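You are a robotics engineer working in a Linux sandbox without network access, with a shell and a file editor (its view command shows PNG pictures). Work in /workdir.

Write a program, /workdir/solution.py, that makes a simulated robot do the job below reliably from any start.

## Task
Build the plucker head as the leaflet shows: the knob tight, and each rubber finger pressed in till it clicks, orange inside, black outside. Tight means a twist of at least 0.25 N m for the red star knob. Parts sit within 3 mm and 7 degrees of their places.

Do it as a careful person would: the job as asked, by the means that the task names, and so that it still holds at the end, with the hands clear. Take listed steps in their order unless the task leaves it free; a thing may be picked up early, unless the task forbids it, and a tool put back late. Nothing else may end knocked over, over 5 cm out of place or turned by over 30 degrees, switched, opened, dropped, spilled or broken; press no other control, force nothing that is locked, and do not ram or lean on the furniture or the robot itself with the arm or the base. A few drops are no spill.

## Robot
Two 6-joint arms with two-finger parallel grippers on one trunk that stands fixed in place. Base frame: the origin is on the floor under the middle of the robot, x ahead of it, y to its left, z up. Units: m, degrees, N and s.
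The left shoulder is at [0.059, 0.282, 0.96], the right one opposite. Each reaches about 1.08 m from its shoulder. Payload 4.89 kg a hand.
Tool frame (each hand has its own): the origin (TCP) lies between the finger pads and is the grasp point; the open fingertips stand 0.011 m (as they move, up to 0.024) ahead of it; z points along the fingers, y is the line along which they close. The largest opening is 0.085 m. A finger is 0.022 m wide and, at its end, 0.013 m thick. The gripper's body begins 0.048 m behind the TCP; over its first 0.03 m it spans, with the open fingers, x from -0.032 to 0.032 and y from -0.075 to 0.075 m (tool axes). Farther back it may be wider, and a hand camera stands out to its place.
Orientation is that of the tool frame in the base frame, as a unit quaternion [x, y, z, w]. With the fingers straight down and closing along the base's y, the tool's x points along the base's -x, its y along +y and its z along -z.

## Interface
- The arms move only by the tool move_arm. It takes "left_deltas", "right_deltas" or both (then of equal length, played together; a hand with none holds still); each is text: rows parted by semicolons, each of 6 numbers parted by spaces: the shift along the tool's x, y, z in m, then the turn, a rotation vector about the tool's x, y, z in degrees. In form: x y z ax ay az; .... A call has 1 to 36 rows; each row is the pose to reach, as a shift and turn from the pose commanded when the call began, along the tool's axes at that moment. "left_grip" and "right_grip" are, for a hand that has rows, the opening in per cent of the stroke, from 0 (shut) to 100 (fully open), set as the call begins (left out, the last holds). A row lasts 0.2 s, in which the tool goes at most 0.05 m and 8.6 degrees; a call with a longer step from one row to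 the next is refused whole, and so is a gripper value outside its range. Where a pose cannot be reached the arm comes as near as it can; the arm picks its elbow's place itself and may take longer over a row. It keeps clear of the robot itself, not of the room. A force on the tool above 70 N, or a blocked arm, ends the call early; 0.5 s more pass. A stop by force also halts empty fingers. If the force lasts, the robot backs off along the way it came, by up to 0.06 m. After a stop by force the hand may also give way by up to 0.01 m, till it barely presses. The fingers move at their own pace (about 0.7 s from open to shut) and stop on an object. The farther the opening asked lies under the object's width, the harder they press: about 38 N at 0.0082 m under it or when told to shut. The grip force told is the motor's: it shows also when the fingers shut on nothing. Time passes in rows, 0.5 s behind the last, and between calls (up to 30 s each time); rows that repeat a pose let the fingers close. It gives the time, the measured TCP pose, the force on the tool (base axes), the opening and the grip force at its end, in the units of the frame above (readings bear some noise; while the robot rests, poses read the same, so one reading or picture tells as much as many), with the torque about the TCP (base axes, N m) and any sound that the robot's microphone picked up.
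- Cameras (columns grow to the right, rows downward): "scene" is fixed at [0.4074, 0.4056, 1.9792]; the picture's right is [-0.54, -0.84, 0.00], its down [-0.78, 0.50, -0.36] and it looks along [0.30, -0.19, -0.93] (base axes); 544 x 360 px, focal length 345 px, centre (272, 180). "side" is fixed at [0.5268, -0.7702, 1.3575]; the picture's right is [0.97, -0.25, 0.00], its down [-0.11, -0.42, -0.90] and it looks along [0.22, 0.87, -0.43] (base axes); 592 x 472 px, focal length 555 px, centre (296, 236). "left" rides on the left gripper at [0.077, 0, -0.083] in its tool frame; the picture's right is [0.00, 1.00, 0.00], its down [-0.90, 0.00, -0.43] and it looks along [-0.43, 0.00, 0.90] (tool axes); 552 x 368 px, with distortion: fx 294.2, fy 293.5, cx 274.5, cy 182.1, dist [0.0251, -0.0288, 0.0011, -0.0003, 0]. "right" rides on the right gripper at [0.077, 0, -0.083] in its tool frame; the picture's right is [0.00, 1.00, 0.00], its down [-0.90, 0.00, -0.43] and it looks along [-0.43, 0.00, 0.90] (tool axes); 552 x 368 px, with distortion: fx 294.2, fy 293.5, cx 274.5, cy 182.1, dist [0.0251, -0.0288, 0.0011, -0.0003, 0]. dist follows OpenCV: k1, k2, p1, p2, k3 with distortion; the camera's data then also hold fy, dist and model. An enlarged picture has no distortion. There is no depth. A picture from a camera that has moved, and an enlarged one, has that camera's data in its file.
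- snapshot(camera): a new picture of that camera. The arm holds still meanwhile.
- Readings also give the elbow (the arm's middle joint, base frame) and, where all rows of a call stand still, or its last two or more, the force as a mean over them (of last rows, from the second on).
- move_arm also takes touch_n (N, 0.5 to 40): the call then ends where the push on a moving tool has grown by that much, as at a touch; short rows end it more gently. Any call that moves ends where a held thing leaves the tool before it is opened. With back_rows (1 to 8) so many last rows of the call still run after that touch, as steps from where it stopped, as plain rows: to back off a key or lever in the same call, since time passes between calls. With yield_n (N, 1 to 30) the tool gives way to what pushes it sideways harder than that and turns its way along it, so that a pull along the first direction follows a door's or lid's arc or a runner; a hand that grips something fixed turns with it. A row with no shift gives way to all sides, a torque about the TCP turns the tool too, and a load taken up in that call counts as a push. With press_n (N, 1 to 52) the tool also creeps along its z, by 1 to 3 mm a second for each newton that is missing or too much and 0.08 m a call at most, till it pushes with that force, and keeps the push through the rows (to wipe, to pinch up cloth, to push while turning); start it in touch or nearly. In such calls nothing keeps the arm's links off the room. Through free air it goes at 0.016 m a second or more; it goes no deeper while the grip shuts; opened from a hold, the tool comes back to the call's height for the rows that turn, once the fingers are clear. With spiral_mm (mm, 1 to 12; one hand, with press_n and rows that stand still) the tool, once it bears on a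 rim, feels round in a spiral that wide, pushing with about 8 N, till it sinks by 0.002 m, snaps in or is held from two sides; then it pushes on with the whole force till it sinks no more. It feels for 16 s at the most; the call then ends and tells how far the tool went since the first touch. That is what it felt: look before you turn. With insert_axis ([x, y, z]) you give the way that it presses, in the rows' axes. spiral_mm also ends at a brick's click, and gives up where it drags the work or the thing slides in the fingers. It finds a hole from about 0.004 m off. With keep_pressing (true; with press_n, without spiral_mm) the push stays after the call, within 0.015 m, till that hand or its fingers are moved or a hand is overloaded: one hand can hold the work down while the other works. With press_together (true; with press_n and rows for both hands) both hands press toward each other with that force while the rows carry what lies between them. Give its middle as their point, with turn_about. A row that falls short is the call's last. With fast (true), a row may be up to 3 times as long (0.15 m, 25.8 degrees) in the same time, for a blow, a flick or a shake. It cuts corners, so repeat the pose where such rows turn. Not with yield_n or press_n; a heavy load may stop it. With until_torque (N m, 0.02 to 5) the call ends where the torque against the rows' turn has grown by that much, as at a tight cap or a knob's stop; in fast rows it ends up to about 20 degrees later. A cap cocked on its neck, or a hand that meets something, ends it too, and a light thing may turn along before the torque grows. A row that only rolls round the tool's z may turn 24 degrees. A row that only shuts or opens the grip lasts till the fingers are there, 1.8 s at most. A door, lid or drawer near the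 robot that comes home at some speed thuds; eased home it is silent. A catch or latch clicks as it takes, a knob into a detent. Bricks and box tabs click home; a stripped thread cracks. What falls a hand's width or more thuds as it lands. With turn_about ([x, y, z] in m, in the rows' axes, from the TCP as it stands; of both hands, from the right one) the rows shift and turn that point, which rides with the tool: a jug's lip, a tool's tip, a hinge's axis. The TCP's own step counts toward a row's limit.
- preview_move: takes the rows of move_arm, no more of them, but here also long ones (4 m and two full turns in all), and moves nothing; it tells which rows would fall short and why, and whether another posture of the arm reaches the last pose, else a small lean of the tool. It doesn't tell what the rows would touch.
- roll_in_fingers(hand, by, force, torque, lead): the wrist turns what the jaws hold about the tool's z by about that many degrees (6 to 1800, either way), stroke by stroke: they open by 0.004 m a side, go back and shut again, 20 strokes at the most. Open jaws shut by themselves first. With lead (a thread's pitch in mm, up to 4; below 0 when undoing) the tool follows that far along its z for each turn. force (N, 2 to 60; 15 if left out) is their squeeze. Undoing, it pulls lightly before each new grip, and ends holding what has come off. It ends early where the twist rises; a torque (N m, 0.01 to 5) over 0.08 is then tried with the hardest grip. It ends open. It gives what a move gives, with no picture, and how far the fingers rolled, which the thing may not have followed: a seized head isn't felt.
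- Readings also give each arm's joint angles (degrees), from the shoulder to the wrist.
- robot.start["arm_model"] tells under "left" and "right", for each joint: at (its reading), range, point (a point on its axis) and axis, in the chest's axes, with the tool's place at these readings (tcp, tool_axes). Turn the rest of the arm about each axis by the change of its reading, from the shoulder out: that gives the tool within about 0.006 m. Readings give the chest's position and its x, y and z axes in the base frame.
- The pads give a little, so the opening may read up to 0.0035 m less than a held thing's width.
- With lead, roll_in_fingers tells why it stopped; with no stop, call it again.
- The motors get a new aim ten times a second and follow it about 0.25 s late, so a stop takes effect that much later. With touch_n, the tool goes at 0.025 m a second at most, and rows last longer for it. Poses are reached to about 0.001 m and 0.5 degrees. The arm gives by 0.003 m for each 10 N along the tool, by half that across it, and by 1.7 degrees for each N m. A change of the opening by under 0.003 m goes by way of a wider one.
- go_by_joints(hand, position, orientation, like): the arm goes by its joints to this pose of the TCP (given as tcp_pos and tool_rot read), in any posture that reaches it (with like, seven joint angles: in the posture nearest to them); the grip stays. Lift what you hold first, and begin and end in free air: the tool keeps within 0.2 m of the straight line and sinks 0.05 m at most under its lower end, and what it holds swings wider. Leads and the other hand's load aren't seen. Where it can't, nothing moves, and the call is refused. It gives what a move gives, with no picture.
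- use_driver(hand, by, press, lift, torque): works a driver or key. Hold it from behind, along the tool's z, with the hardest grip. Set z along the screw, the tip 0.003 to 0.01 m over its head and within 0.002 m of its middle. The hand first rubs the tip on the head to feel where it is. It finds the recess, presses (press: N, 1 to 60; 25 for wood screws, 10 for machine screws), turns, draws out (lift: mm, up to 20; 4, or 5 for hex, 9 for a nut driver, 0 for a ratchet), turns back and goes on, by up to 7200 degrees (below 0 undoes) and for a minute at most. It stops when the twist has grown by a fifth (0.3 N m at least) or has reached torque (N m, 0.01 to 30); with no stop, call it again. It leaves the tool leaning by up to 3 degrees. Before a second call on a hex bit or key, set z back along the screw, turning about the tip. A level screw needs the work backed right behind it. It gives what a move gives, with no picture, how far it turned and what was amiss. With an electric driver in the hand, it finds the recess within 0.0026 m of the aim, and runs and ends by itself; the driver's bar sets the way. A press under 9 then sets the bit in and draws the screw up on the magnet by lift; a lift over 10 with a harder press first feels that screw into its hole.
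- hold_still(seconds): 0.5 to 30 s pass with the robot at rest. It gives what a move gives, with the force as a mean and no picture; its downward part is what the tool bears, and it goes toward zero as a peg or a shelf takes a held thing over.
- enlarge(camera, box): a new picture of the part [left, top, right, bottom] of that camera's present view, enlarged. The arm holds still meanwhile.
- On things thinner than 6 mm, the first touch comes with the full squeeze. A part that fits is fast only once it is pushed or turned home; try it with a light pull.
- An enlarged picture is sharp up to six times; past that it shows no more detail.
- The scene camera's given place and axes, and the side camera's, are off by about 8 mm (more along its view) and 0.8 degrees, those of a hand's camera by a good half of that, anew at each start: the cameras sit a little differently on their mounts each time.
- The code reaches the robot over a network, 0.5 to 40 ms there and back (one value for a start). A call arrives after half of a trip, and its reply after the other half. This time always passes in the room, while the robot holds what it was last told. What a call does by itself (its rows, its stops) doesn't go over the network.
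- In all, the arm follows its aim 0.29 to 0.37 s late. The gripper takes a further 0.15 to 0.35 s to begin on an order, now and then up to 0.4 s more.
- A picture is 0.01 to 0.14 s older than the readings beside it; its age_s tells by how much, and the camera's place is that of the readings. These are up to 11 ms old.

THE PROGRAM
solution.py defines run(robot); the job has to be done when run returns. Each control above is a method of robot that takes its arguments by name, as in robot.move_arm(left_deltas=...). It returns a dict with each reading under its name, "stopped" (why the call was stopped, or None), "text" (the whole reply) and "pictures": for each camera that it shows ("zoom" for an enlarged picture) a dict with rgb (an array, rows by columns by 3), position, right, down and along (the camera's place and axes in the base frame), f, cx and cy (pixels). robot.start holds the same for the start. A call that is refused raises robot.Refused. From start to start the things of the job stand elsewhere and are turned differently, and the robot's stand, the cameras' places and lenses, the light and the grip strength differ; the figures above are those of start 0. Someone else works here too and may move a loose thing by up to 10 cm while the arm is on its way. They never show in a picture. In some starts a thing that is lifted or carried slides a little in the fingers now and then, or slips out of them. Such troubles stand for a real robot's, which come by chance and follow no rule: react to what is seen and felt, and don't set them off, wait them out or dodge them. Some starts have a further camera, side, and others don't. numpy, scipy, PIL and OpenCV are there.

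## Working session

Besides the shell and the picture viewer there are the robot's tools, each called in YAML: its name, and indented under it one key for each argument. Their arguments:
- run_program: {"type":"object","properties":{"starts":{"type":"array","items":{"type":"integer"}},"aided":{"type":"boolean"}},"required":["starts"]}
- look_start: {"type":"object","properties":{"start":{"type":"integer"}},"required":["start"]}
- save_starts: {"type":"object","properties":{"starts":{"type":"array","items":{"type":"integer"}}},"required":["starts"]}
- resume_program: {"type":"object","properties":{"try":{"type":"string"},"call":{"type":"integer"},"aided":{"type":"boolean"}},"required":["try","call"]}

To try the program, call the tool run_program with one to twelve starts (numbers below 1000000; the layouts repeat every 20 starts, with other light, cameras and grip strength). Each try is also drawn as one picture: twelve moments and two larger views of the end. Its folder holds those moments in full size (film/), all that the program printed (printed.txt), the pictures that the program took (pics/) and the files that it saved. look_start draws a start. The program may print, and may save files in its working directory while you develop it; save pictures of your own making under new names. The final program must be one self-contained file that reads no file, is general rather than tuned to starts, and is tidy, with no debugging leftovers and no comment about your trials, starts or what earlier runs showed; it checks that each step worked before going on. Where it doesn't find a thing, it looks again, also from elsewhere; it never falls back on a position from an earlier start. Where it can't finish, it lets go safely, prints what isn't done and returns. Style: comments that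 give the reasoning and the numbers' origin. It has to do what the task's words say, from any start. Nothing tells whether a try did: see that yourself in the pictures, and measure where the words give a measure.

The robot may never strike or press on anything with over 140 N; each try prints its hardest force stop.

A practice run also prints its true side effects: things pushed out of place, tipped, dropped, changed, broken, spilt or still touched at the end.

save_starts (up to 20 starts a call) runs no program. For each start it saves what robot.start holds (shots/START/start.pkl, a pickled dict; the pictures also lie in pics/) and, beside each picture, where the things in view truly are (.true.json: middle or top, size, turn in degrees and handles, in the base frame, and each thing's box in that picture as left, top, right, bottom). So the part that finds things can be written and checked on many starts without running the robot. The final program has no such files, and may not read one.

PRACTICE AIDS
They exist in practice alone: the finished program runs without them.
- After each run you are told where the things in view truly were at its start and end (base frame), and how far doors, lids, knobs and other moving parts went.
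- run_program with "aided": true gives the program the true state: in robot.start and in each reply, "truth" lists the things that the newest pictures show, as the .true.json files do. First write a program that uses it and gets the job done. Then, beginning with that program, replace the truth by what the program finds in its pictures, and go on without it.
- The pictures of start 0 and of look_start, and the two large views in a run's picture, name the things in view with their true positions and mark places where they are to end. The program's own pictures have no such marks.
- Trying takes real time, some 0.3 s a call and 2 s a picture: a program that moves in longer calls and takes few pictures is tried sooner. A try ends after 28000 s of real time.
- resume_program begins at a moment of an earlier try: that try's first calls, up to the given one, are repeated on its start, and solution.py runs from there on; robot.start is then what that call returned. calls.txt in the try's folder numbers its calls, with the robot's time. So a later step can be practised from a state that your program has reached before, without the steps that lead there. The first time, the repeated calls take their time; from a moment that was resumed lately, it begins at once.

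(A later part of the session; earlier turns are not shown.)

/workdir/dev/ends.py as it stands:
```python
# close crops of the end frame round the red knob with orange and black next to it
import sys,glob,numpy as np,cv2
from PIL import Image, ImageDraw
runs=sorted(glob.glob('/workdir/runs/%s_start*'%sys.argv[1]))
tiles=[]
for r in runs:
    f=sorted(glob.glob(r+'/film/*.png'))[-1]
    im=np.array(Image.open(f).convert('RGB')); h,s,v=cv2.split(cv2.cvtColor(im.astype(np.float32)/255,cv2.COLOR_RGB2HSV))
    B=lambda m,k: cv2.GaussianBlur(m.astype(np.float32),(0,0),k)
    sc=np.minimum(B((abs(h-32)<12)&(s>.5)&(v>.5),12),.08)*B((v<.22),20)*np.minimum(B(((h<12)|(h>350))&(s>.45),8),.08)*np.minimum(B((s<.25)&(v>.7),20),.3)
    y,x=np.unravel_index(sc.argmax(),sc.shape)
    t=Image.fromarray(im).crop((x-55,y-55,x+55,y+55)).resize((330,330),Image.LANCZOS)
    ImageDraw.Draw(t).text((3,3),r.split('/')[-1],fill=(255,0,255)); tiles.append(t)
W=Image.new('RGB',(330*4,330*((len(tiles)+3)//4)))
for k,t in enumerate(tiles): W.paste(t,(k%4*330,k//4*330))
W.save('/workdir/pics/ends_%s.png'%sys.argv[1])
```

View /workdir/pics/ends_066.png

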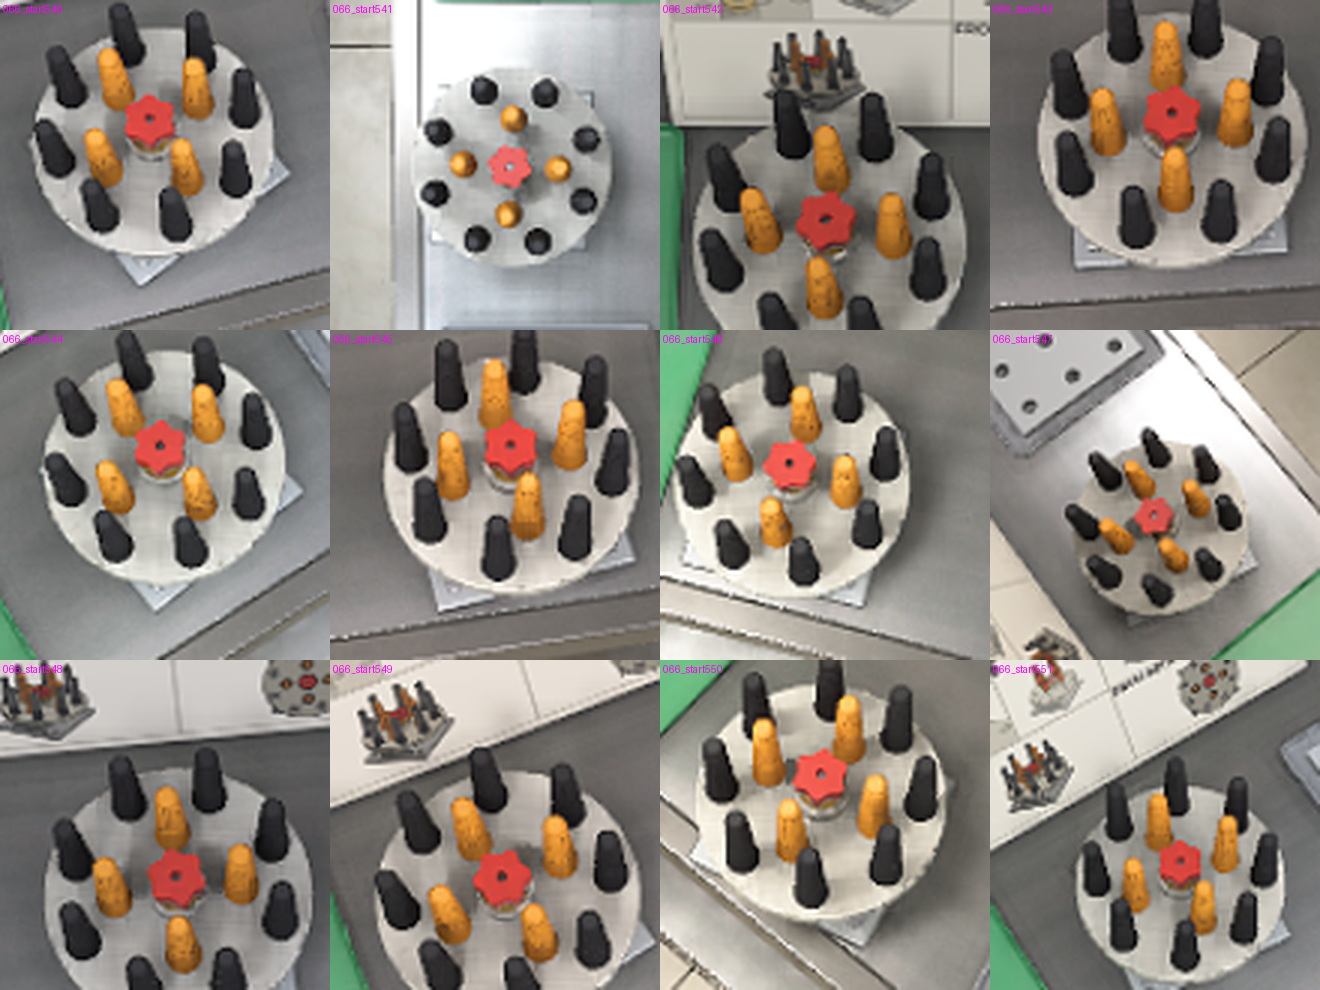

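run_program:
  starts: [552,553,554,555,556,557,558,559,571,577,579,561]

```text
start 552: the program ran to its end; ended at 933 s after 466 calls; force stops 0; side effects: none; picture: runs/067_start552/film.png
truly, at the start (base frame, m): plucker hub middle [0.758, 0.092, 0.891], turned -103.0 degrees; blue seal ring middle [0.689, 0.456, 0.85], turned -90.0 degrees; white finger plate middle [0.834, 0.371, 0.859], turned -70.0 degrees; brass washer middle [0.696, 0.553, 0.844], turned -56.0 degrees; red star knob middle [0.669, 0.31, 0.855], turned -14.0 degrees; black rubber finger middle [0.7, -0.13, 0.894], turned -90.0 degrees; black rubber finger middle [0.645, -0.05, 0.888], turned -137.0 degrees; black rubber finger middle [0.643, -0.317, 0.888], turned 132.0 degrees; black rubber finger middle [0.644, -0.125, 0.888], turned -107.0 degrees; black rubber finger middle [0.783, -0.448, 0.888], turned 154.0 degrees; black rubber finger middle [0.785, -0.048, 0.888], turned -17.0 degrees; black rubber finger middle [0.621, -0.258, 0.888], turned 2.0 degrees; black rubber finger middle [0.91, -0.184, 0.855], turned 91.0 degrees; orange rubber finger middle [0.698, -0.066, 0.888], turned 117.0 degrees; orange rubber finger middle [0.625, 0.065, 0.888], turned 105.0 degrees; orange rubber finger middle [0.802, -0.387, 0.888], turned -19.0 degrees
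truly, at the end (base frame, m): plucker hub middle [0.758, 0.092, 0.891], turned -103.0 degrees; blue seal ring middle [0.759, 0.092, 0.882], turned -150.0 degrees; white finger plate middle [0.759, 0.092, 0.903], turned -103.0 degrees; brass washer middle [0.759, 0.092, 0.923], turned -108.0 degrees; red star knob middle [0.758, 0.092, 0.938], turned -71.0 degrees; black rubber finger middle [0.772, 0.016, 0.939], turned -105.0 degrees; black rubber finger middle [0.746, 0.168, 0.939], turned -122.0 degrees; black rubber finger middle [0.683, 0.079, 0.939], turned 162.0 degrees; black rubber finger middle [0.803, 0.155, 0.939], turned -76.0 degrees; black rubber finger middle [0.714, 0.029, 0.939], turned -169.0 degrees; black rubber finger middle [0.835, 0.105, 0.939], turned 5.0 degrees; black rubber finger middle [0.822, 0.048, 0.939], turned -12.0 degrees; black rubber finger middle [0.696, 0.137, 0.939], turned 124.0 degrees; orange rubber finger middle [0.804, 0.082, 0.939], turned 132.0 degrees; orange rubber finger middle [0.769, 0.137, 0.939], turned 120.0 degrees; orange rubber finger middle [0.714, 0.102, 0.939], turned 18.0 degrees
The plucker head is built.

start 553: the program ran to its end; ended at 912 s after 458 calls; force stops 0; side effects: none; picture: runs/067_start553/film.png
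truly, at the start (base frame, m): plucker hub middle [0.819, 0.093, 0.891], turned 81.0 degrees; blue seal ring middle [0.725, 0.489, 0.85], turned -92.0 degrees; white finger plate middle [0.867, 0.399, 0.859], turned -72.0 degrees; brass washer middle [0.719, 0.404, 0.848], turned -92.0 degrees; red star knob middle [0.676, 0.199, 0.85], turned 82.0 degrees; black rubber finger middle [0.672, -0.265, 0.888], turned 3.0 degrees; black rubber finger middle [0.679, -0.206, 0.888], turned 120.0 degrees; black rubber finger middle [0.945, -0.129, 0.882], turned 41.0 degrees; black rubber finger middle [0.765, -0.389, 0.888], turned 129.0 degrees; black rubber finger middle [0.726, -0.062, 0.888], turned 20.0 degrees; black rubber finger middle [0.674, -0.039, 0.888], turned 166.0 degrees; black rubber finger middle [0.812, -0.034, 0.888], turned 160.0 degrees; black rubber finger middle [0.874, -0.25, 0.894], turned -90.0 degrees; orange rubber finger middle [0.689, 0.089, 0.888], turned -68.0 degrees; orange rubber finger middle [0.703, -0.389, 0.888], turned 172.0 degrees; orange rubber finger middle [0.675, -0.137, 0.888], turned 66.0 degrees
truly, at the end (base frame, m): plucker hub middle [0.819, 0.093, 0.891], turned 81.0 degrees; blue seal ring middle [0.818, 0.094, 0.882], turned -129.0 degrees; white finger plate middle [0.819, 0.094, 0.903], turned -99.0 degrees; brass washer middle [0.819, 0.093, 0.923], turned -116.0 degrees; red star knob middle [0.819, 0.093, 0.938], turned 47.0 degrees; black rubber finger middle [0.885, 0.053, 0.939], turned 3.0 degrees; black rubber finger middle [0.837, 0.019, 0.939], turned 120.0 degrees; black rubber finger middle [0.754, 0.134, 0.939], turned 6.0 degrees; black rubber finger middle [0.745, 0.076, 0.939], turned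 166.0 degrees; black rubber finger middle [0.86, 0.159, 0.939], turned 73.0 degrees; black rubber finger middle [0.802, 0.169, 0.939], turned 174.0 degrees; black rubber finger middle [0.894, 0.112, 0.939], turned 175.0 degrees; black rubber finger middle [0.779, 0.028, 0.939], turned -67.0 degrees; orange rubber finger middle [0.827, 0.139, 0.939], turned -61.0 degrees; orange rubber finger middle [0.812, 0.048, 0.939], turned -151.0 degrees; orange rubber finger middle [0.865, 0.086, 0.939], turned 81.0 degrees
The plucker head is built.

start 554: the program ran to its end; ended at 935 s after 463 calls; force stops 0; side effects: none; picture: runs/067_start554/film.png
truly, at the start (base frame, m): plucker hub middle [0.816, 0.154, 0.891], turned -77.0 degrees; blue seal ring middle [0.655, 0.239, 0.846], turned -90.0 degrees; white finger plate middle [0.832, 0.425, 0.859], turned -70.0 degrees; brass washer middle [0.684, 0.425, 0.848], turned -90.0 degrees; red star knob middle [0.687, 0.343, 0.854], turned -90.0 degrees; black rubber finger middle [0.763, -0.022, 0.888], turned -8.0 degrees; black rubber finger middle [0.639, -0.031, 0.888], turned 10.0 degrees; black rubber finger middle [0.7, -0.26, 0.894], turned -90.0 degrees; black rubber finger middle [0.667, 0.015, 0.888], turned 173.0 degrees; black rubber finger middle [0.647, -0.333, 0.888], turned -107.0 degrees; black rubber finger middle [0.627, -0.209, 0.888], turned 109.0 degrees; black rubber finger middle [0.91, -0.165, 0.855], turned -96.0 degrees; black rubber finger middle [0.829, 0.023, 0.888], turned -89.0 degrees; orange rubber finger middle [0.629, -0.284, 0.888], turned -70.0 degrees; orange rubber finger middle [0.676, 0.097, 0.888], turned 145.0 degrees; orange rubber finger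 middle [0.715, -0.33, 0.888], turned -141.0 degrees
truly, at the end (base frame, m): plucker hub middle [0.816, 0.154, 0.891], turned -77.0 degrees; blue seal ring middle [0.816, 0.154, 0.882], turned -120.0 degrees; white finger plate middle [0.816, 0.154, 0.903], turned -77.0 degrees; brass washer middle [0.817, 0.154, 0.923], turned -106.0 degrees; red star knob middle [0.816, 0.154, 0.938], turned -135.0 degrees; black rubber finger middle [0.861, 0.091, 0.939], turned -8.0 degrees; black rubber finger middle [0.74, 0.166, 0.939], turned 17.0 degrees; black rubber finger middle [0.879, 0.199, 0.939], turned 0.0 degrees; black rubber finger middle [0.771, 0.216, 0.939], turned 166.0 degrees; black rubber finger middle [0.754, 0.109, 0.939], turned -54.0 degrees; black rubber finger middle [0.892, 0.141, 0.939], turned 109.0 degrees; black rubber finger middle [0.829, 0.23, 0.939], turned 34.0 degrees; black rubber finger middle [0.804, 0.078, 0.939], turned -89.0 degrees; orange rubber finger middle [0.861, 0.164, 0.939], turned -40.0 degrees; orange rubber finger middle [0.806, 0.199, 0.939], turned 153.0 degrees; orange rubber finger middle [0.772, 0.143, 0.939], turned -96.0 degrees
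The plucker head is built.

start 555: the program ran to its end; ended at 947 s after 471 calls; force stops 0; side effects: none; picture: runs/067_start555/film.png
truly, at the start (base frame, m): plucker hub middle [0.784, 0.104, 0.891], turned -118.0 degrees; blue seal ring middle [0.737, 0.46, 0.85], turned -90.0 degrees; white finger plate middle [0.882, 0.375, 0.859], turned -70.0 degrees; brass washer middle [0.677, 0.385, 0.844], turned -30.0 degrees; red star knob middle [0.737, 0.293, 0.854], turned -90.0 degrees; black rubber finger middle [0.75, -0.13, 0.894], turned -90.0 degrees; black rubber finger middle [0.678, -0.093, 0.888], turned 83.0 degrees; black rubber finger middle [0.692, -0.194, 0.888], turned -144.0 degrees; black rubber finger middle [0.759, -0.061, 0.888], turned -75.0 degrees; black rubber finger middle [0.897, -0.423, 0.851], turned 156.0 degrees; black rubber finger middle [0.874, -0.13, 0.894], turned -90.0 degrees; black rubber finger middle [0.827, -0.426, 0.851], turned -4.0 degrees; black rubber finger middle [0.75, -0.389, 0.888], turned 109.0 degrees; orange rubber finger middle [0.693, -0.343, 0.888], turned 2.0 degrees; orange rubber finger middle [0.895, -0.049, 0.888], turned -146.0 degrees; orange rubber finger middle [0.674, -0.253, 0.888], turned 67.0 degrees
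truly, at the end (base frame, m): plucker hub middle [0.784, 0.104, 0.891], turned -118.0 degrees; blue seal ring middle [0.785, 0.105, 0.882], turned -144.0 degrees; white finger plate middle [0.784, 0.104, 0.903], turned -118.0 degrees; brass washer middle [0.785, 0.105, 0.923], turned -45.0 degrees; red star knob middle [0.784, 0.104, 0.938], turned -133.0 degrees; black rubber finger middle [0.861, 0.097, 0.939], turned -38.0 degrees; black rubber finger middle [0.777, 0.027, 0.939], turned 75.0 degrees; black rubber finger middle [0.833, 0.045, 0.939], turned -175.0 degrees; black rubber finger middle [0.843, 0.153, 0.939], turned -52.0 degrees; black rubber finger middle [0.791, 0.181, 0.939], turned -42.0 degrees; black rubber finger middle [0.708, 0.111, 0.939], turned -67.0 degrees; black rubber finger middle [0.735, 0.163, 0.939], turned 110.0 degrees; black rubber finger middle [0.725, 0.055, 0.939], turned 139.0 degrees; orange rubber finger middle [0.744, 0.125, 0.939], turned 47.0 degrees; orange rubber finger middle [0.825, 0.082, 0.939], turned -142.0 degrees; orange rubber finger middle [0.763, 0.063, 0.939], turned 90.0 degrees
The plucker head is built.

start 556: the program ran to its end; ended at 903 s after 418 calls; force stops 0; side effects: none; picture: runs/067_start556/film.png
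truly, at the start (base frame, m): plucker hub middle [0.84, 0.114, 0.891], turned -104.0 degrees; blue seal ring middle [0.787, 0.46, 0.85], turned -90.0 degrees; white finger plate middle [0.932, 0.375, 0.859], turned -70.0 degrees; brass washer middle [0.802, 0.578, 0.844], turned 2.0 degrees; red star knob middle [0.733, 0.276, 0.853], turned -121.0 degrees; black rubber finger middle [0.748, -0.365, 0.888], turned -32.0 degrees; black rubber finger middle [0.876, -0.387, 0.888], turned -172.0 degrees; black rubber finger middle [0.741, -0.033, 0.888], turned -82.0 degrees; black rubber finger middle [0.725, -0.141, 0.888], turned -36.0 degrees; black rubber finger middle [0.736, -0.289, 0.888], turned 42.0 degrees; black rubber finger middle [0.832, -0.033, 0.888], turned 107.0 degrees; black rubber finger middle [0.931, -0.026, 0.888], turned -89.0 degrees; black rubber finger middle [0.924, -0.25, 0.894], turned -90.0 degrees; orange rubber finger middle [0.743, -0.228, 0.888], turned 20.0 degrees; orange rubber finger middle [0.944, -0.406, 0.888], turned 15.0 degrees; orange rubber finger middle [0.801, -0.383, 0.888], turned 155.0 degrees
truly, at the end (base frame, m): plucker hub middle [0.84, 0.114, 0.891], turned -104.0 degrees; blue seal ring middle [0.84, 0.114, 0.882], turned -150.0 degrees; white finger plate middle [0.84, 0.114, 0.903], turned -104.0 degrees; brass washer middle [0.839, 0.114, 0.923], turned -34.0 degrees; red star knob middle [0.84, 0.114, 0.938], turned 169.0 degrees; black rubber finger middle [0.794, 0.052, 0.939], turned 12.0 degrees; black rubber finger middle [0.764, 0.103, 0.939], turned -138.0 degrees; black rubber finger middle [0.828, 0.19, 0.939], turned -82.0 degrees; black rubber finger middle [0.886, 0.176, 0.939],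 turned 26.0 degrees; black rubber finger middle [0.916, 0.125, 0.939], turned 125.0 degrees; black rubber finger middle [0.902, 0.068, 0.939], turned 40.0 degrees; black rubber finger middle [0.851, 0.038, 0.939], turned -22.0 degrees; black rubber finger middle [0.778, 0.16, 0.939], turned -61.0 degrees; orange rubber finger middle [0.851, 0.159, 0.939], turned 50.0 degrees; orange rubber finger middle [0.795, 0.125, 0.939], turned 50.0 degrees; orange rubber finger middle [0.829, 0.069, 0.939], turned -167.0 degrees
The plucker head is built.

start 557: the program ran to its end; ended at 949 s after 455 calls; force stops 0; side effects: none; picture: runs/067_start557/film.png
truly, at the start (base frame, m): plucker hub middle [0.905, 0.212, 0.891], turned 110.0 degrees; blue seal ring middle [0.791, 0.559, 0.85], turned -91.0 degrees; white finger plate middle [0.933, 0.47, 0.859], turned -71.0 degrees; brass washer middle [0.863, 0.682, 0.844], turned -155.0 degrees; red star knob middle [0.768, 0.411, 0.855], turned -104.0 degrees; black rubber finger middle [0.8, -0.03, 0.894], turned -90.0 degrees; black rubber finger middle [0.739, -0.018, 0.888], turned -160.0 degrees; black rubber finger middle [0.785, 0.041, 0.888], turned -7.0 degrees; black rubber finger middle [0.875, 0.04, 0.888], turned -179.0 degrees; black rubber finger middle [0.912, -0.294, 0.889], turned -170.0 degrees; black rubber finger middle [0.742, -0.085, 0.888], turned -52.0 degrees; black rubber finger middle [0.922, 0.061, 0.888], turned -98.0 degrees; black rubber finger middle [0.808, -0.288, 0.888], turned -145.0 degrees; orange rubber finger middle [0.725, -0.147, 0.888], turned 173.0 degrees; orange rubber finger middle [0.739, -0.285, 0.888], turned 58.0 degrees; orange rubber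 finger middle [0.725, -0.199, 0.888], turned -146.0 degrees
truly, at the end (base frame, m): plucker hub middle [0.905, 0.212, 0.891], turned 110.0 degrees; blue seal ring middle [0.905, 0.213, 0.882], turned -77.0 degrees; white finger plate middle [0.905, 0.213, 0.903], turned -70.0 degrees; brass washer middle [0.905, 0.213, 0.923], turned 69.0 degrees; red star knob middle [0.905, 0.212, 0.938], turned -152.0 degrees; black rubber finger middle [0.908, 0.29, 0.939], turned -22.0 degrees; black rubber finger middle [0.902, 0.136, 0.939], turned -115.0 degrees; black rubber finger middle [0.853, 0.27, 0.939], turned 16.0 degrees; black rubber finger middle [0.982, 0.21, 0.939], turned 166.0 degrees; black rubber finger middle [0.828, 0.216, 0.939], turned -140.0 degrees; black rubber finger middle [0.957, 0.156, 0.939], turned -37.0 degrees; black rubber finger middle [0.962, 0.265, 0.939], turned 172.0 degrees; black rubber finger middle [0.848, 0.161, 0.939], turned -101.0 degrees; orange rubber finger middle [0.889, 0.256, 0.939], turned -157.0 degrees; orange rubber finger middle [0.948, 0.229, 0.939], turned 96.0 degrees; orange rubber finger middle [0.921, 0.17, 0.939], turned -116.0 degrees
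The plucker head is built.

start 558: the program ran to its end; ended at 952 s after 445 calls; force stops 0; side effects: none; picture: runs/067_start558/film.png
truly, at the start (base frame, m): plucker hub middle [0.747, 0.07, 0.891], turned -90.0 degrees; blue seal ring middle [0.687, 0.46, 0.85], turned -90.0 degrees; white finger plate middle [0.832, 0.375, 0.859], turned -70.0 degrees; brass washer middle [0.627, 0.363, 0.844], turned 37.0 degrees; red star knob middle [0.728, 0.198, 0.85], turned -86.0 degrees; black rubber finger middle [0.638, -0.045, 0.888], turned 132.0 degrees; black rubber finger middle [0.63, -0.255, 0.888], turned 86.0 degrees; black rubber finger middle [0.873, -0.038, 0.851], turned 144.0 degrees; black rubber finger middle [0.763, -0.072, 0.888], turned -133.0 degrees; black rubber finger middle [0.629, -0.142, 0.888], turned 117.0 degrees; black rubber finger middle [0.629, 0.125, 0.888], turned -117.0 degrees; black rubber finger middle [0.829, -0.204, 0.894], turned -102.0 degrees; black rubber finger middle [0.757, -0.373, 0.888], turned 47.0 degrees; orange rubber finger middle [0.825, -0.044, 0.889], turned 44.0 degrees; orange rubber finger middle [0.849, -0.398, 0.888], turned 72.0 degrees; orange rubber finger middle [0.707, -0.364, 0.888], turned 2.0 degrees
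truly, at the end (base frame, m): plucker hub middle [0.747, 0.07, 0.891], turned -90.0 degrees; blue seal ring middle [0.747, 0.069, 0.882], turned -60.0 degrees; white finger plate middle [0.747, 0.071, 0.903], turned -90.0 degrees; brass washer middle [0.747, 0.07, 0.923], turned 22.0 degrees; red star knob middle [0.747, 0.07, 0.938], turned -70.0 degrees; black rubber finger middle [0.819, 0.041, 0.939], turned 123.0 degrees; black rubber finger middle [0.676, 0.041, 0.939], turned 116.0 degrees; black rubber finger middle [0.776, 0.142, 0.939], turned 43.0 degrees; black rubber finger middle [0.818, 0.1, 0.939], turned -96.0 degrees; black rubber finger middle [0.777, 0.0, 0.939], turned 125.0 degrees; black rubber finger middle [0.718, 0.142, 0.939], turned -116.0 degrees; black rubber finger middle [0.676, 0.1, 0.939], turned -124.0 degrees; black rubber finger middle [0.718, -0.001, 0.939], turned 70.0 degrees; orange rubber finger middle [0.747, 0.117, 0.939], turned 59.0 degrees; orange rubber finger middle [0.701, 0.07, 0.939], turned 108.0 degrees; orange rubber finger middle [0.748, 0.025, 0.939], turned 32.0 degrees
The plucker head is built.

start 559: the program ran to its end; ended at 1186 s after 475 calls; force stops 0; side effects: none; picture: runs/067_start559/film.png
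truly, at the start (base frame, m): plucker hub middle [0.747, 0.02, 0.891], turned -90.0 degrees; blue seal ring middle [0.704, 0.521, 0.846], turned -148.0 degrees; white finger plate middle [0.832, 0.325, 0.859], turned -70.0 degrees; brass washer middle [0.648, 0.341, 0.849], turned -150.0 degrees; red star knob middle [0.63, 0.193, 0.853], turned 70.0 degrees; black rubber finger middle [0.751, -0.118, 0.888], turned 155.0 degrees; black rubber finger middle [0.624, -0.231, 0.888], turned 53.0 degrees; black rubber finger middle [0.625, -0.334, 0.888], turned -1.0 degrees; black rubber finger middle [0.67, -0.09, 0.888], turned 101.0 degrees; black rubber finger middle [0.825, -0.36, 0.894], turned 139.0 degrees; black rubber finger middle [0.816, -0.092, 0.888], turned 99.0 degrees; black rubber finger middle [0.857, 0.013, 0.888], turned 93.0 degrees; black rubber finger middle [0.824, -0.3, 0.894], turned -90.0 degrees; orange rubber finger middle [0.642, -0.158, 0.888], turned -80.0 degrees; orange rubber finger middle [0.634, -0.035, 0.888], turned 104.0 degrees; orange rubber finger middle [0.845, -0.476, 0.888], turned -43.0 degrees
truly, at the end (base frame, m): plucker hub middle [0.747, 0.02, 0.891], turned -90.0 degrees; blue seal ring middle [0.747, 0.02, 0.882], turned 167.0 degrees; white finger plate middle [0.748, 0.021, 0.903], turned -90.0 degrees; brass washer middle [0.747, 0.021, 0.923], turned 128.0 degrees; red star knob middle [0.747, 0.02, 0.938], turned 5.0 degrees; black rubber finger middle [0.819, 0.05, 0.939], turned -174.0 degrees; black rubber finger middle [0.819, -0.009, 0.939], turned 45.0 degrees; black rubber finger middle [0.677, 0.05, 0.939], turned 4.0 degrees; black rubber finger middle [0.777, -0.051, 0.939], turned 70.0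 degrees; black rubber finger middle [0.718, -0.05, 0.939], turned 162.0 degrees; black rubber finger middle [0.777, 0.092, 0.939], turned 136.0 degrees; black rubber finger middle [0.718, 0.092, 0.939], turned 105.0 degrees; black rubber finger middle [0.676, -0.009, 0.939], turned -67.0 degrees; orange rubber finger middle [0.794, 0.02, 0.939], turned -59.0 degrees; orange rubber finger middle [0.748, 0.067, 0.939], turned 96.0 degrees; orange rubber finger middle [0.747, -0.025, 0.939], turned -6.0 degrees
The plucker head is built.

start 571: the program ran to its end; ended at 896 s after 434 calls; force stops 0; side effects: none; picture: runs/067_start571/film.png
truly, at the start (base frame, m): plucker hub middle [0.838, 0.138, 0.891], turned 82.0 degrees; blue seal ring middle [0.737, 0.51, 0.85], turned -90.0 degrees; white finger plate middle [0.882, 0.425, 0.859], turned -70.0 degrees; brass washer middle [0.897, 0.622, 0.844], turned 30.0 degrees; red star knob middle [0.682, 0.351, 0.853], turned -166.0 degrees; black rubber finger middle [0.689, 0.024, 0.888], turned 178.0 degrees; black rubber finger middle [0.68, -0.169, 0.888], turned -122.0 degrees; black rubber finger middle [0.679, -0.277, 0.888], turned 15.0 degrees; black rubber finger middle [0.96, -0.279, 0.855], turned 102.0 degrees; black rubber finger middle [0.888, -0.337, 0.888], turned -98.0 degrees; black rubber finger middle [0.689, -0.353, 0.888], turned 96.0 degrees; black rubber finger middle [0.874, -0.14, 0.894], turned -90.0 degrees; black rubber finger middle [0.915, 0.004, 0.854], turned -22.0 degrees; orange rubber finger middle [0.825, -0.395, 0.888], turned 109.0 degrees; orange rubber finger middle [0.835, -0.014, 0.888], turned -80.0 degrees; orange rubber finger middle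 [0.678, -0.082, 0.888], turned 107.0 degrees
truly, at the end (base frame, m): plucker hub middle [0.838, 0.138, 0.891], turned 82.0 degrees; blue seal ring middle [0.839, 0.138, 0.882], turned -127.0 degrees; white finger plate middle [0.838, 0.138, 0.903], turned -97.0 degrees; brass washer middle [0.838, 0.139, 0.923], turned 1.0 degrees; red star knob middle [0.838, 0.138, 0.938], turned 149.0 degrees; black rubber finger middle [0.858, 0.064, 0.939], turned 170.0 degrees; black rubber finger middle [0.876, 0.205, 0.939], turned -69.0 degrees; black rubber finger middle [0.905, 0.1, 0.939], turned -8.0 degrees; black rubber finger middle [0.771, 0.177, 0.939], turned 92.0 degrees; black rubber finger middle [0.764, 0.118, 0.939], turned -67.0 degrees; black rubber finger middle [0.8, 0.072, 0.939], turned 126.0 degrees; black rubber finger middle [0.912, 0.158, 0.939], turned -7.0 degrees; black rubber finger middle [0.818, 0.213, 0.939], turned -22.0 degrees; orange rubber finger middle [0.832, 0.093, 0.939], turned 147.0 degrees; orange rubber finger middle [0.884, 0.132, 0.939], turned -65.0 degrees; orange rubber finger middle [0.844, 0.184, 0.939], turned 129.0 degrees
The plucker head is built.

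start 577: the program ran to its end; ended at 1064 s after 536 calls; force stops 0; side effects: none; picture: runs/067_start577/film.png
truly, at the start (base frame, m): plucker hub middle [0.905, 0.212, 0.891], turned 110.0 degrees; blue seal ring middle [0.791, 0.559, 0.85], turned -91.0 degrees; white finger plate middle [0.933, 0.47, 0.859], turned -71.0 degrees; brass washer middle [0.863, 0.682, 0.844], turned -155.0 degrees; red star knob middle [0.768, 0.411, 0.855], turned -104.0 degrees; black rubber finger middle [0.8, -0.03, 0.894], turned -90.0 degrees; black rubber finger middle [0.739, -0.018, 0.888], turned -160.0 degrees; black rubber finger middle [0.785, 0.041, 0.888], turned -7.0 degrees; black rubber finger middle [0.875, 0.04, 0.888], turned -179.0 degrees; black rubber finger middle [0.912, -0.294, 0.889], turned -170.0 degrees; black rubber finger middle [0.742, -0.085, 0.888], turned -52.0 degrees; black rubber finger middle [0.922, 0.061, 0.888], turned -98.0 degrees; black rubber finger middle [0.808, -0.288, 0.888], turned -145.0 degrees; orange rubber finger middle [0.725, -0.147, 0.888], turned 173.0 degrees; orange rubber finger middle [0.739, -0.285, 0.888], turned 58.0 degrees; orange rubber finger middle [0.725, -0.199, 0.888], turned -146.0 degrees
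truly, at the end (base frame, m): plucker hub middle [0.905, 0.212, 0.891], turned 110.0 degrees; blue seal ring middle [0.904, 0.212, 0.882], turned -54.0 degrees; white finger plate middle [0.905, 0.212, 0.903], turned -70.0 degrees; brass washer middle [0.905, 0.212, 0.923], turned 116.0 degrees; red star knob middle [0.905, 0.212, 0.938], turned -152.0 degrees; black rubber finger middle [0.901, 0.135, 0.939], turned -44.0 degrees; black rubber finger middle [0.853, 0.269, 0.939], turned -137.0 degrees; black rubber finger middle [0.828, 0.215, 0.939], turned 0.0 degrees; black rubber finger middle [0.909, 0.289, 0.939], turned -119.0 degrees; black rubber finger middle [0.957, 0.155, 0.939], turned -140.0 degrees; black rubber finger middle [0.982, 0.208, 0.939], turned -37.0 degrees; black rubber finger middle [0.962, 0.263, 0.939], turned 172.0 degrees; black rubber finger middle [0.848, 0.16, 0.939], turned -100.0 degrees; orange rubber finger middle [0.889, 0.255, 0.939], turned -157.0 degrees; orange rubber finger middle [0.948, 0.227, 0.939], turned 88.0 degrees; orange rubber finger middle [0.921, 0.168, 0.939], turned -116.0 degrees
the left arm cannot reach the place of the washer part
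the left arm cannot reach the place of the washer part
The plucker head is built.

start 579: the program ran to its end; ended at 1334 s after 621 calls; force stops 0; side effects: none; picture: runs/067_start579/film.png
truly, at the start (base frame, m): plucker hub middle [0.747, 0.02, 0.891], turned -90.0 degrees; blue seal ring middle [0.704, 0.521, 0.846], turned -148.0 degrees; white finger plate middle [0.832, 0.325, 0.859], turned -70.0 degrees; brass washer middle [0.648, 0.341, 0.849], turned -150.0 degrees; red star knob middle [0.63, 0.193, 0.853], turned 70.0 degrees; black rubber finger middle [0.751, -0.118, 0.888], turned 155.0 degrees; black rubber finger middle [0.624, -0.231, 0.888], turned 53.0 degrees; black rubber finger middle [0.625, -0.334, 0.888], turned -1.0 degrees; black rubber finger middle [0.67, -0.09, 0.888], turned 101.0 degrees; black rubber finger middle [0.825, -0.36, 0.894], turned 139.0 degrees; black rubber finger middle [0.816, -0.092, 0.888], turned 99.0 degrees; black rubber finger middle [0.857, 0.013, 0.888], turned 93.0 degrees; black rubber finger middle [0.824, -0.3, 0.894], turned -90.0 degrees; orange rubber finger middle [0.642, -0.158, 0.888], turned -80.0 degrees; orange rubber finger middle [0.634, -0.035, 0.888], turned 104.0 degrees; orange rubber finger middle [0.845, -0.476, 0.888], turned -43.0 degrees
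truly, at the end (base frame, m): plucker hub middle [0.747, 0.02, 0.891], turned -90.0 degrees; blue seal ring middle [0.747, 0.021, 0.882], turned 164.0 degrees; white finger plate middle [0.747, 0.02, 0.903], turned -90.0 degrees; brass washer middle [0.746, 0.02, 0.923], turned 172.0 degrees; red star knob middle [0.747, 0.02, 0.938], turned 11.0 degrees; black rubber finger middle [0.777, -0.051, 0.939], turned 117.0 degrees; black rubber finger middle [0.819, -0.01, 0.939], turned 45.0 degrees; black rubber finger middle [0.676, 0.049, 0.939], turned -9.0 degrees; black rubber finger middle [0.718, 0.091, 0.939], turned 116.0 degrees; black rubber finger middle [0.676, -0.01, 0.939], turned 177.0 degrees; black rubber finger middle [0.819, 0.049, 0.939], turned 144.0 degrees; black rubber finger middle [0.777, 0.091, 0.939], turned 109.0 degrees; black rubber finger middle [0.718, -0.051, 0.939], turned -75.0 degrees; orange rubber finger middle [0.793, 0.02, 0.939], turned -65.0 degrees; orange rubber finger middle [0.747, 0.066, 0.939], turned 96.0 degrees; orange rubber finger middle [0.748, -0.026, 0.939], turned -9.0 degrees
the ring part is not where it was seen
the black part left the left hand
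the plate part left the left hand
something came up with the washer part
The plucker head is built.

start 561: the program ran to its end; ended at 882 s after 421 calls; force stops 0; side effects: none; picture: runs/067_start561/film.png
truly, at the start (base frame, m): plucker hub middle [0.73, 0.073, 0.891], turned -93.0 degrees; blue seal ring middle [0.687, 0.46, 0.85], turned -90.0 degrees; white finger plate middle [0.832, 0.375, 0.859], turned -70.0 degrees; brass washer middle [0.628, 0.368, 0.844], turned -127.0 degrees; red star knob middle [0.653, 0.226, 0.853], turned -38.0 degrees; black rubber finger middle [0.858, -0.017, 0.888], turned 137.0 degrees; black rubber finger middle [0.637, -0.243, 0.888], turned -113.0 degrees; black rubber finger middle [0.642, -0.347, 0.888], turned -161.0 degrees; black rubber finger middle [0.785, -0.369, 0.888], turned -24.0 degrees; black rubber finger middle [0.762, -0.31, 0.894], turned -90.0 degrees; black rubber finger middle [0.632, -0.079, 0.888], turned 79.0 degrees; black rubber finger middle [0.824, -0.19, 0.894], turned -90.0 degrees; black rubber finger middle [0.709, -0.076, 0.888], turned 6.0 degrees; orange rubber finger middle [0.835, -0.386, 0.888], turned -86.0 degrees; orange rubber finger middle [0.772, -0.075, 0.888], turned -137.0 degrees; orange rubber finger middle [0.762, -0.25, 0.894], turned -90.0 degrees
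truly, at the end (base frame, m): plucker hub middle [0.73, 0.073, 0.891], turned -93.0 degrees; blue seal ring middle [0.73, 0.074, 0.882], turned -143.0 degrees; white finger plate middle [0.73, 0.073, 0.903], turned -93.0 degrees; brass washer middle [0.73, 0.073, 0.923], turned -142.0 degrees; red star knob middle [0.73, 0.073, 0.938], turned -65.0 degrees; black rubber finger middle [0.803, 0.098, 0.939], turned 160.0 degrees; black rubber finger middle [0.799, 0.04, 0.939], turned -128.0 degrees; black rubber finger middle [0.657, 0.048, 0.939], turned -116.0 degrees; black rubber finger middle [0.755, 0.0, 0.939], turned -24.0 degrees; black rubber finger middle [0.696, 0.004, 0.939], turned -67.0 degrees; black rubber finger middle [0.763, 0.143, 0.939], turned 108.0 degrees; black rubber finger middle [0.66, 0.107, 0.939], turned -119.0 degrees; black rubber finger middle [0.705, 0.146, 0.939], turned 29.0 degrees; orange rubber finger middle [0.776, 0.07, 0.939], turned -56.0 degrees; orange rubber finger middle [0.727, 0.027, 0.939], turned -130.0 degrees; orange rubber finger middle [0.684, 0.076, 0.939], turned -60.0 degrees
The plucker head is built.
```

```bash
cd /workdir; python3 dev/ends.py 067; ls pics/ends_067.png; ls runs/067_start577 | head; sed -n 1,140p runs/067_start577/calls.txt | cut -c1-170
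```

```text
pics/ends_067.png
calls.txt
film
film.png
pics
printed.txt
solution.py
1 3.1 s move_arm
2 5.5 s move_arm
3 5.5 s enlarge
4 7.4 s move_arm
5 7.4 s enlarge
6 9.4 s move_arm
7 9.4 s enlarge
8 11.3 s move_arm
9 11.3 s enlarge
10 13.3 s move_arm
11 13.3 s enlarge
12 15.2 s move_arm
13 15.2 s enlarge
14 19.5 s move_arm
15 19.5 s enlarge
16 21.8 s move_arm
17 21.9 s enlarge
18 24.2 s move_arm
19 24.2 s enlarge
20 26.7 s move_arm
21 26.7 s enlarge
22 30.9 s move_arm
23 30.9 s enlarge
24 33.2 s move_arm
25 33.2 s enlarge
26 35.3 s move_arm
27 35.3 s enlarge
28 38.3 s move_arm
29 39.4 s move_arm
30 39.4 s enlarge
31 41.5 s move_arm
32 41.5 s enlarge
33 44.0 s move_arm
34 44.0 s enlarge
35 46.1 s move_arm
36 46.1 s enlarge
37 49.1 s move_arm
38 49.1 s enlarge
39 51.2 s move_arm
40 51.2 s enlarge
41 62.3 s move_arm
42 63.6 s move_arm
43 63.6 s enlarge
44 64.7 s move_arm
45 67.2 s move_arm
46 69.6 s move_arm
47 70.9 s move_arm
48 72.4 s move_arm
49 73.9 s move_arm
50 75.4 s move_arm
51 75.4 s enlarge
52 78.0 s move_arm
53 78.0 s enlarge
54 79.1 s move_arm
55 82.7 s move_arm
56 83.8 s move_arm
57 85.7 s move_arm
58 86.9 s move_arm
59 88.2 s move_arm
60 90.9 s move_arm
61 91.0 s enlarge
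62 92.9 s move_arm
63 92.9 s enlarge
64 95.4 s move_arm
65 96.7 s move_arm
66 96.7 s enlarge
67 97.8 s move_arm
68 100.0 s move_arm
69 102.1 s move_arm
70 103.4 s move_arm
71 104.9 s move_arm
72 106.4 s move_arm
73 106.4 s enlarge
74 108.7 s move_arm
75 109.8 s move_arm
76 109.8 s enlarge
77 110.9 s move_arm
78 113.3 s move_arm
79 114.4 s move_arm
80 116.8 s move_arm
81 119.8 s move_arm
82 121.3 s move_arm
83 122.6 s move_arm
84 123.7 s move_arm
85 125.7 s move_arm
86 125.7 s enlarge
87 127.8 s move_arm
88 127.9 s enlarge
89 131.1 s move_arm
90 132.4 s move_arm
91 132.4 s enlarge
92 133.5 s move_arm
93 134.6 s move_arm
94 137.4 s move_arm
95 138.7 s move_arm
96 139.9 s move_arm
97 141.4 s move_arm
98 144.0 s move_arm
99 145.4 s move_arm
100 145.4 s enlarge
101 146.6 s move_arm
102 147.8 s move_arm
103 150.4 s move_arm
104 151.9 s move_arm
105 153.4 s move_arm
106 154.3 s move_arm
107 156.2 s move_arm
108 156.2 s enlarge
109 158.2 s move_arm
110 158.2 s enlarge
111 160.1 s move_arm
112 160.1 s enlarge
113 162.1 s move_arm
114 162.1 s enlarge
115 164.0 s move_arm
116 164.0 s enlarge
117 166.0 s move_arm
118 166.0 s enlarge
119 168.5 s move_arm
120 168.5 s enlarge
121 170.7 s move_arm
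122 170.7 s enlarge
123 173.5 s move_arm
124 173.5 s enlarge
125 175.6 s move_arm
126 175.6 s enlarge
127 178.0 s move_arm
128 178.0 s enlarge
129 180.2 s move_arm
130 180.2 s enlarge
131 190.6 s move_arm
132 191.9 s move_arm
133 191.9 s enlarge
134 193.0 s move_arm
135 194.1 s move_arm
136 196.8 s move_arm
137 198.8 s move_arm
138 200.0 s move_arm
139 201.5 s move_arm
140 203.2 s move_arm
```

View /workdir/pics/ends_067.png

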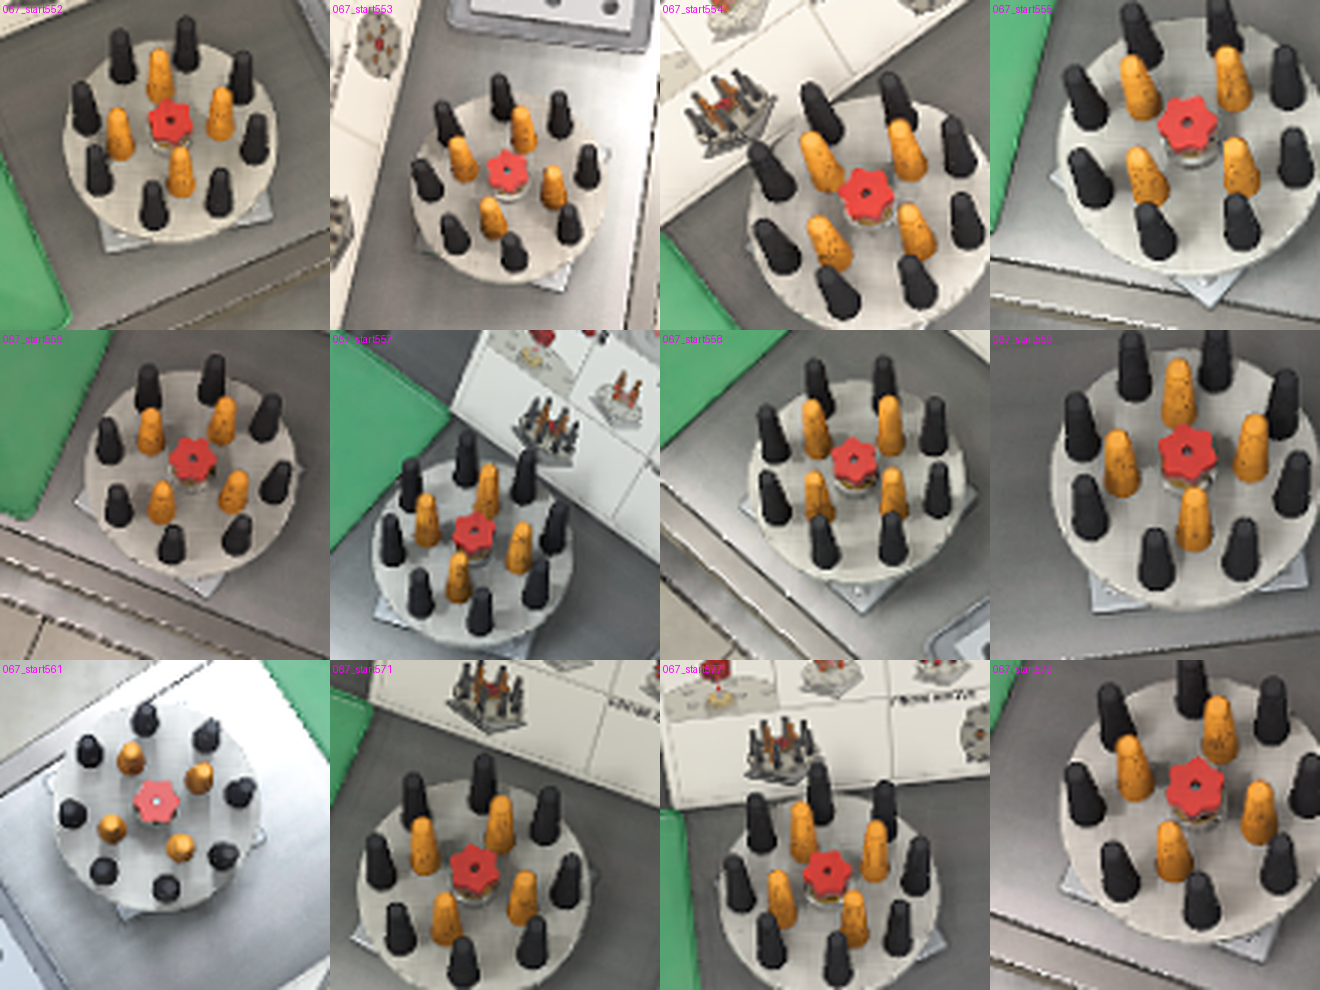

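```bash
cd /workdir; grep -n "cannot reach the place" -r src/; grep -n "def " src/d_job.py; sed -n '/def holds/,/^def [a-z_]*(/p' src/d_job.py | head -120
```

```text
src/d_job.py:503:            raise Mishap(f"the {arm.side} arm cannot reach the place of the {goal.kind} part")
28:def holds(part, pitches):
38:def side_holds(finger):
59:def face_holds(disc):
70:def overlap(part, middle):
79:    def __init__(self, robot):
92:    def ceiling(self):
97:    def headroom(self, part):
101:    def park(self, arm):
107:    def other(self, arm):
110:    def look_from(self, arm, target, radius, distance, *sides):
115:    def nearest_arm(self, p):
120:    def survey(self, arms):
133:    def calibrate(self, arm, plate, known):
151:    def make_ready(self, arm):
156:    def inspect(self, part, arm=None):
179:    def spot(self, kind, least=0.5):
194:    def find(self, kind):
204:    def follow_head(self):
218:    def find_tray_rim(self):
229:    def find_rack(self):
238:    def is_short_of(self, colour):
241:    def find_loose_fingers(self):
266:    def take_stock(self):
286:    def obstacles(self, without=(), more=()):
293:    def costs(self, arm, p, R, width, balls, rise):
307:    def top_costs(self, arm, part, balls):
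315:    def top_grasp(self, arm, part, pitch):
320:    def side_grasp(self, arm, finger, balls):
325:    def deliveries(self, arm, goal):
334:    def delivery_costs(self, arm, goal):
340:    def pick(self, arm, part, grasp):
376:    def lift(self, arm, part):
406:    def draw_inward(self, arm):
421:    def tray_hold(self, helper, part, hand, balls):
439:    def pull_off_tray(self, arm):
466:    def work_loose(self, arm):
492:    def hover(self, arm, goal, height, spin):
497:    def carry(self, arm, goal):
510:    def lower(self, arm, goal):
515:    def release(self, arm):
519:    def free_places(self, half=np.zeros(3)):
544:    def stand(self, arm, next_arm):
566:    def open_place(self, arm):
582:    def lay_flat(self, arm):
595:    def let_go(self, arm):
609:    def seat_of(self, kind):
613:    def is_seated(self, part):
619:    def clear_way(self):
625:    def face_grasp(self, arm, disc, balls):
631:    def take_by_faces(self, disc):
636:    def feed(self, arm, goal):
638:        def height():       # if it sits deep in the jaws, their tips land first, and it slides down the last bit
656:    def mount(self, kind):
686:    def tighten(self, knob):
702:    def free_holes(self, colour):
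707:    def meeting(self, giver, taker, pitch):
732:    def hand_over(self, giver, taker, pitch):
763:    def fetch(self, arm, finger, pitch):
773:    def fetch_costs(self, finger, balls):
780:    def set_aside(self, finger):
790:    def make_room(self, part, cost_among, radius=0.15):
793:        def cost_without(*fingers):
803:    def choose(self, colour):
816:        def totals(direct):             # by finger, hole, arm and pitch
832:    def insert(self, arm, hole, pitch):
848:    def fit_finger(self, colour):
868:    def retry(self, step, *arguments):
882:    def build(self):
889:    def left_to_do(self):
896:    def withdraw(self):
906:def run(robot):
def holds(part, pitches):
    """Tool poses that hold the part by its top, for every pitch and every spin about its axis."""
    width, height, beyond = GRIPS[part.kind]
    R = np.array([part.R @ SPINS @ leaning(pitch) for pitch in pitches]).reshape(-1, 3, 3)
    p = part.at(height) - R[..., 2] * (fingertip(width) - beyond)
    if part.kind not in FINGERS:        # a leaning pad bears near its lower corner, which then just clears the bench
        p += (R[..., 0] @ part.axis)[:, None] * (12 * MM * R[..., 0] - 2 * MM * part.axis)
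    return p, R


def side_holds(finger):
```

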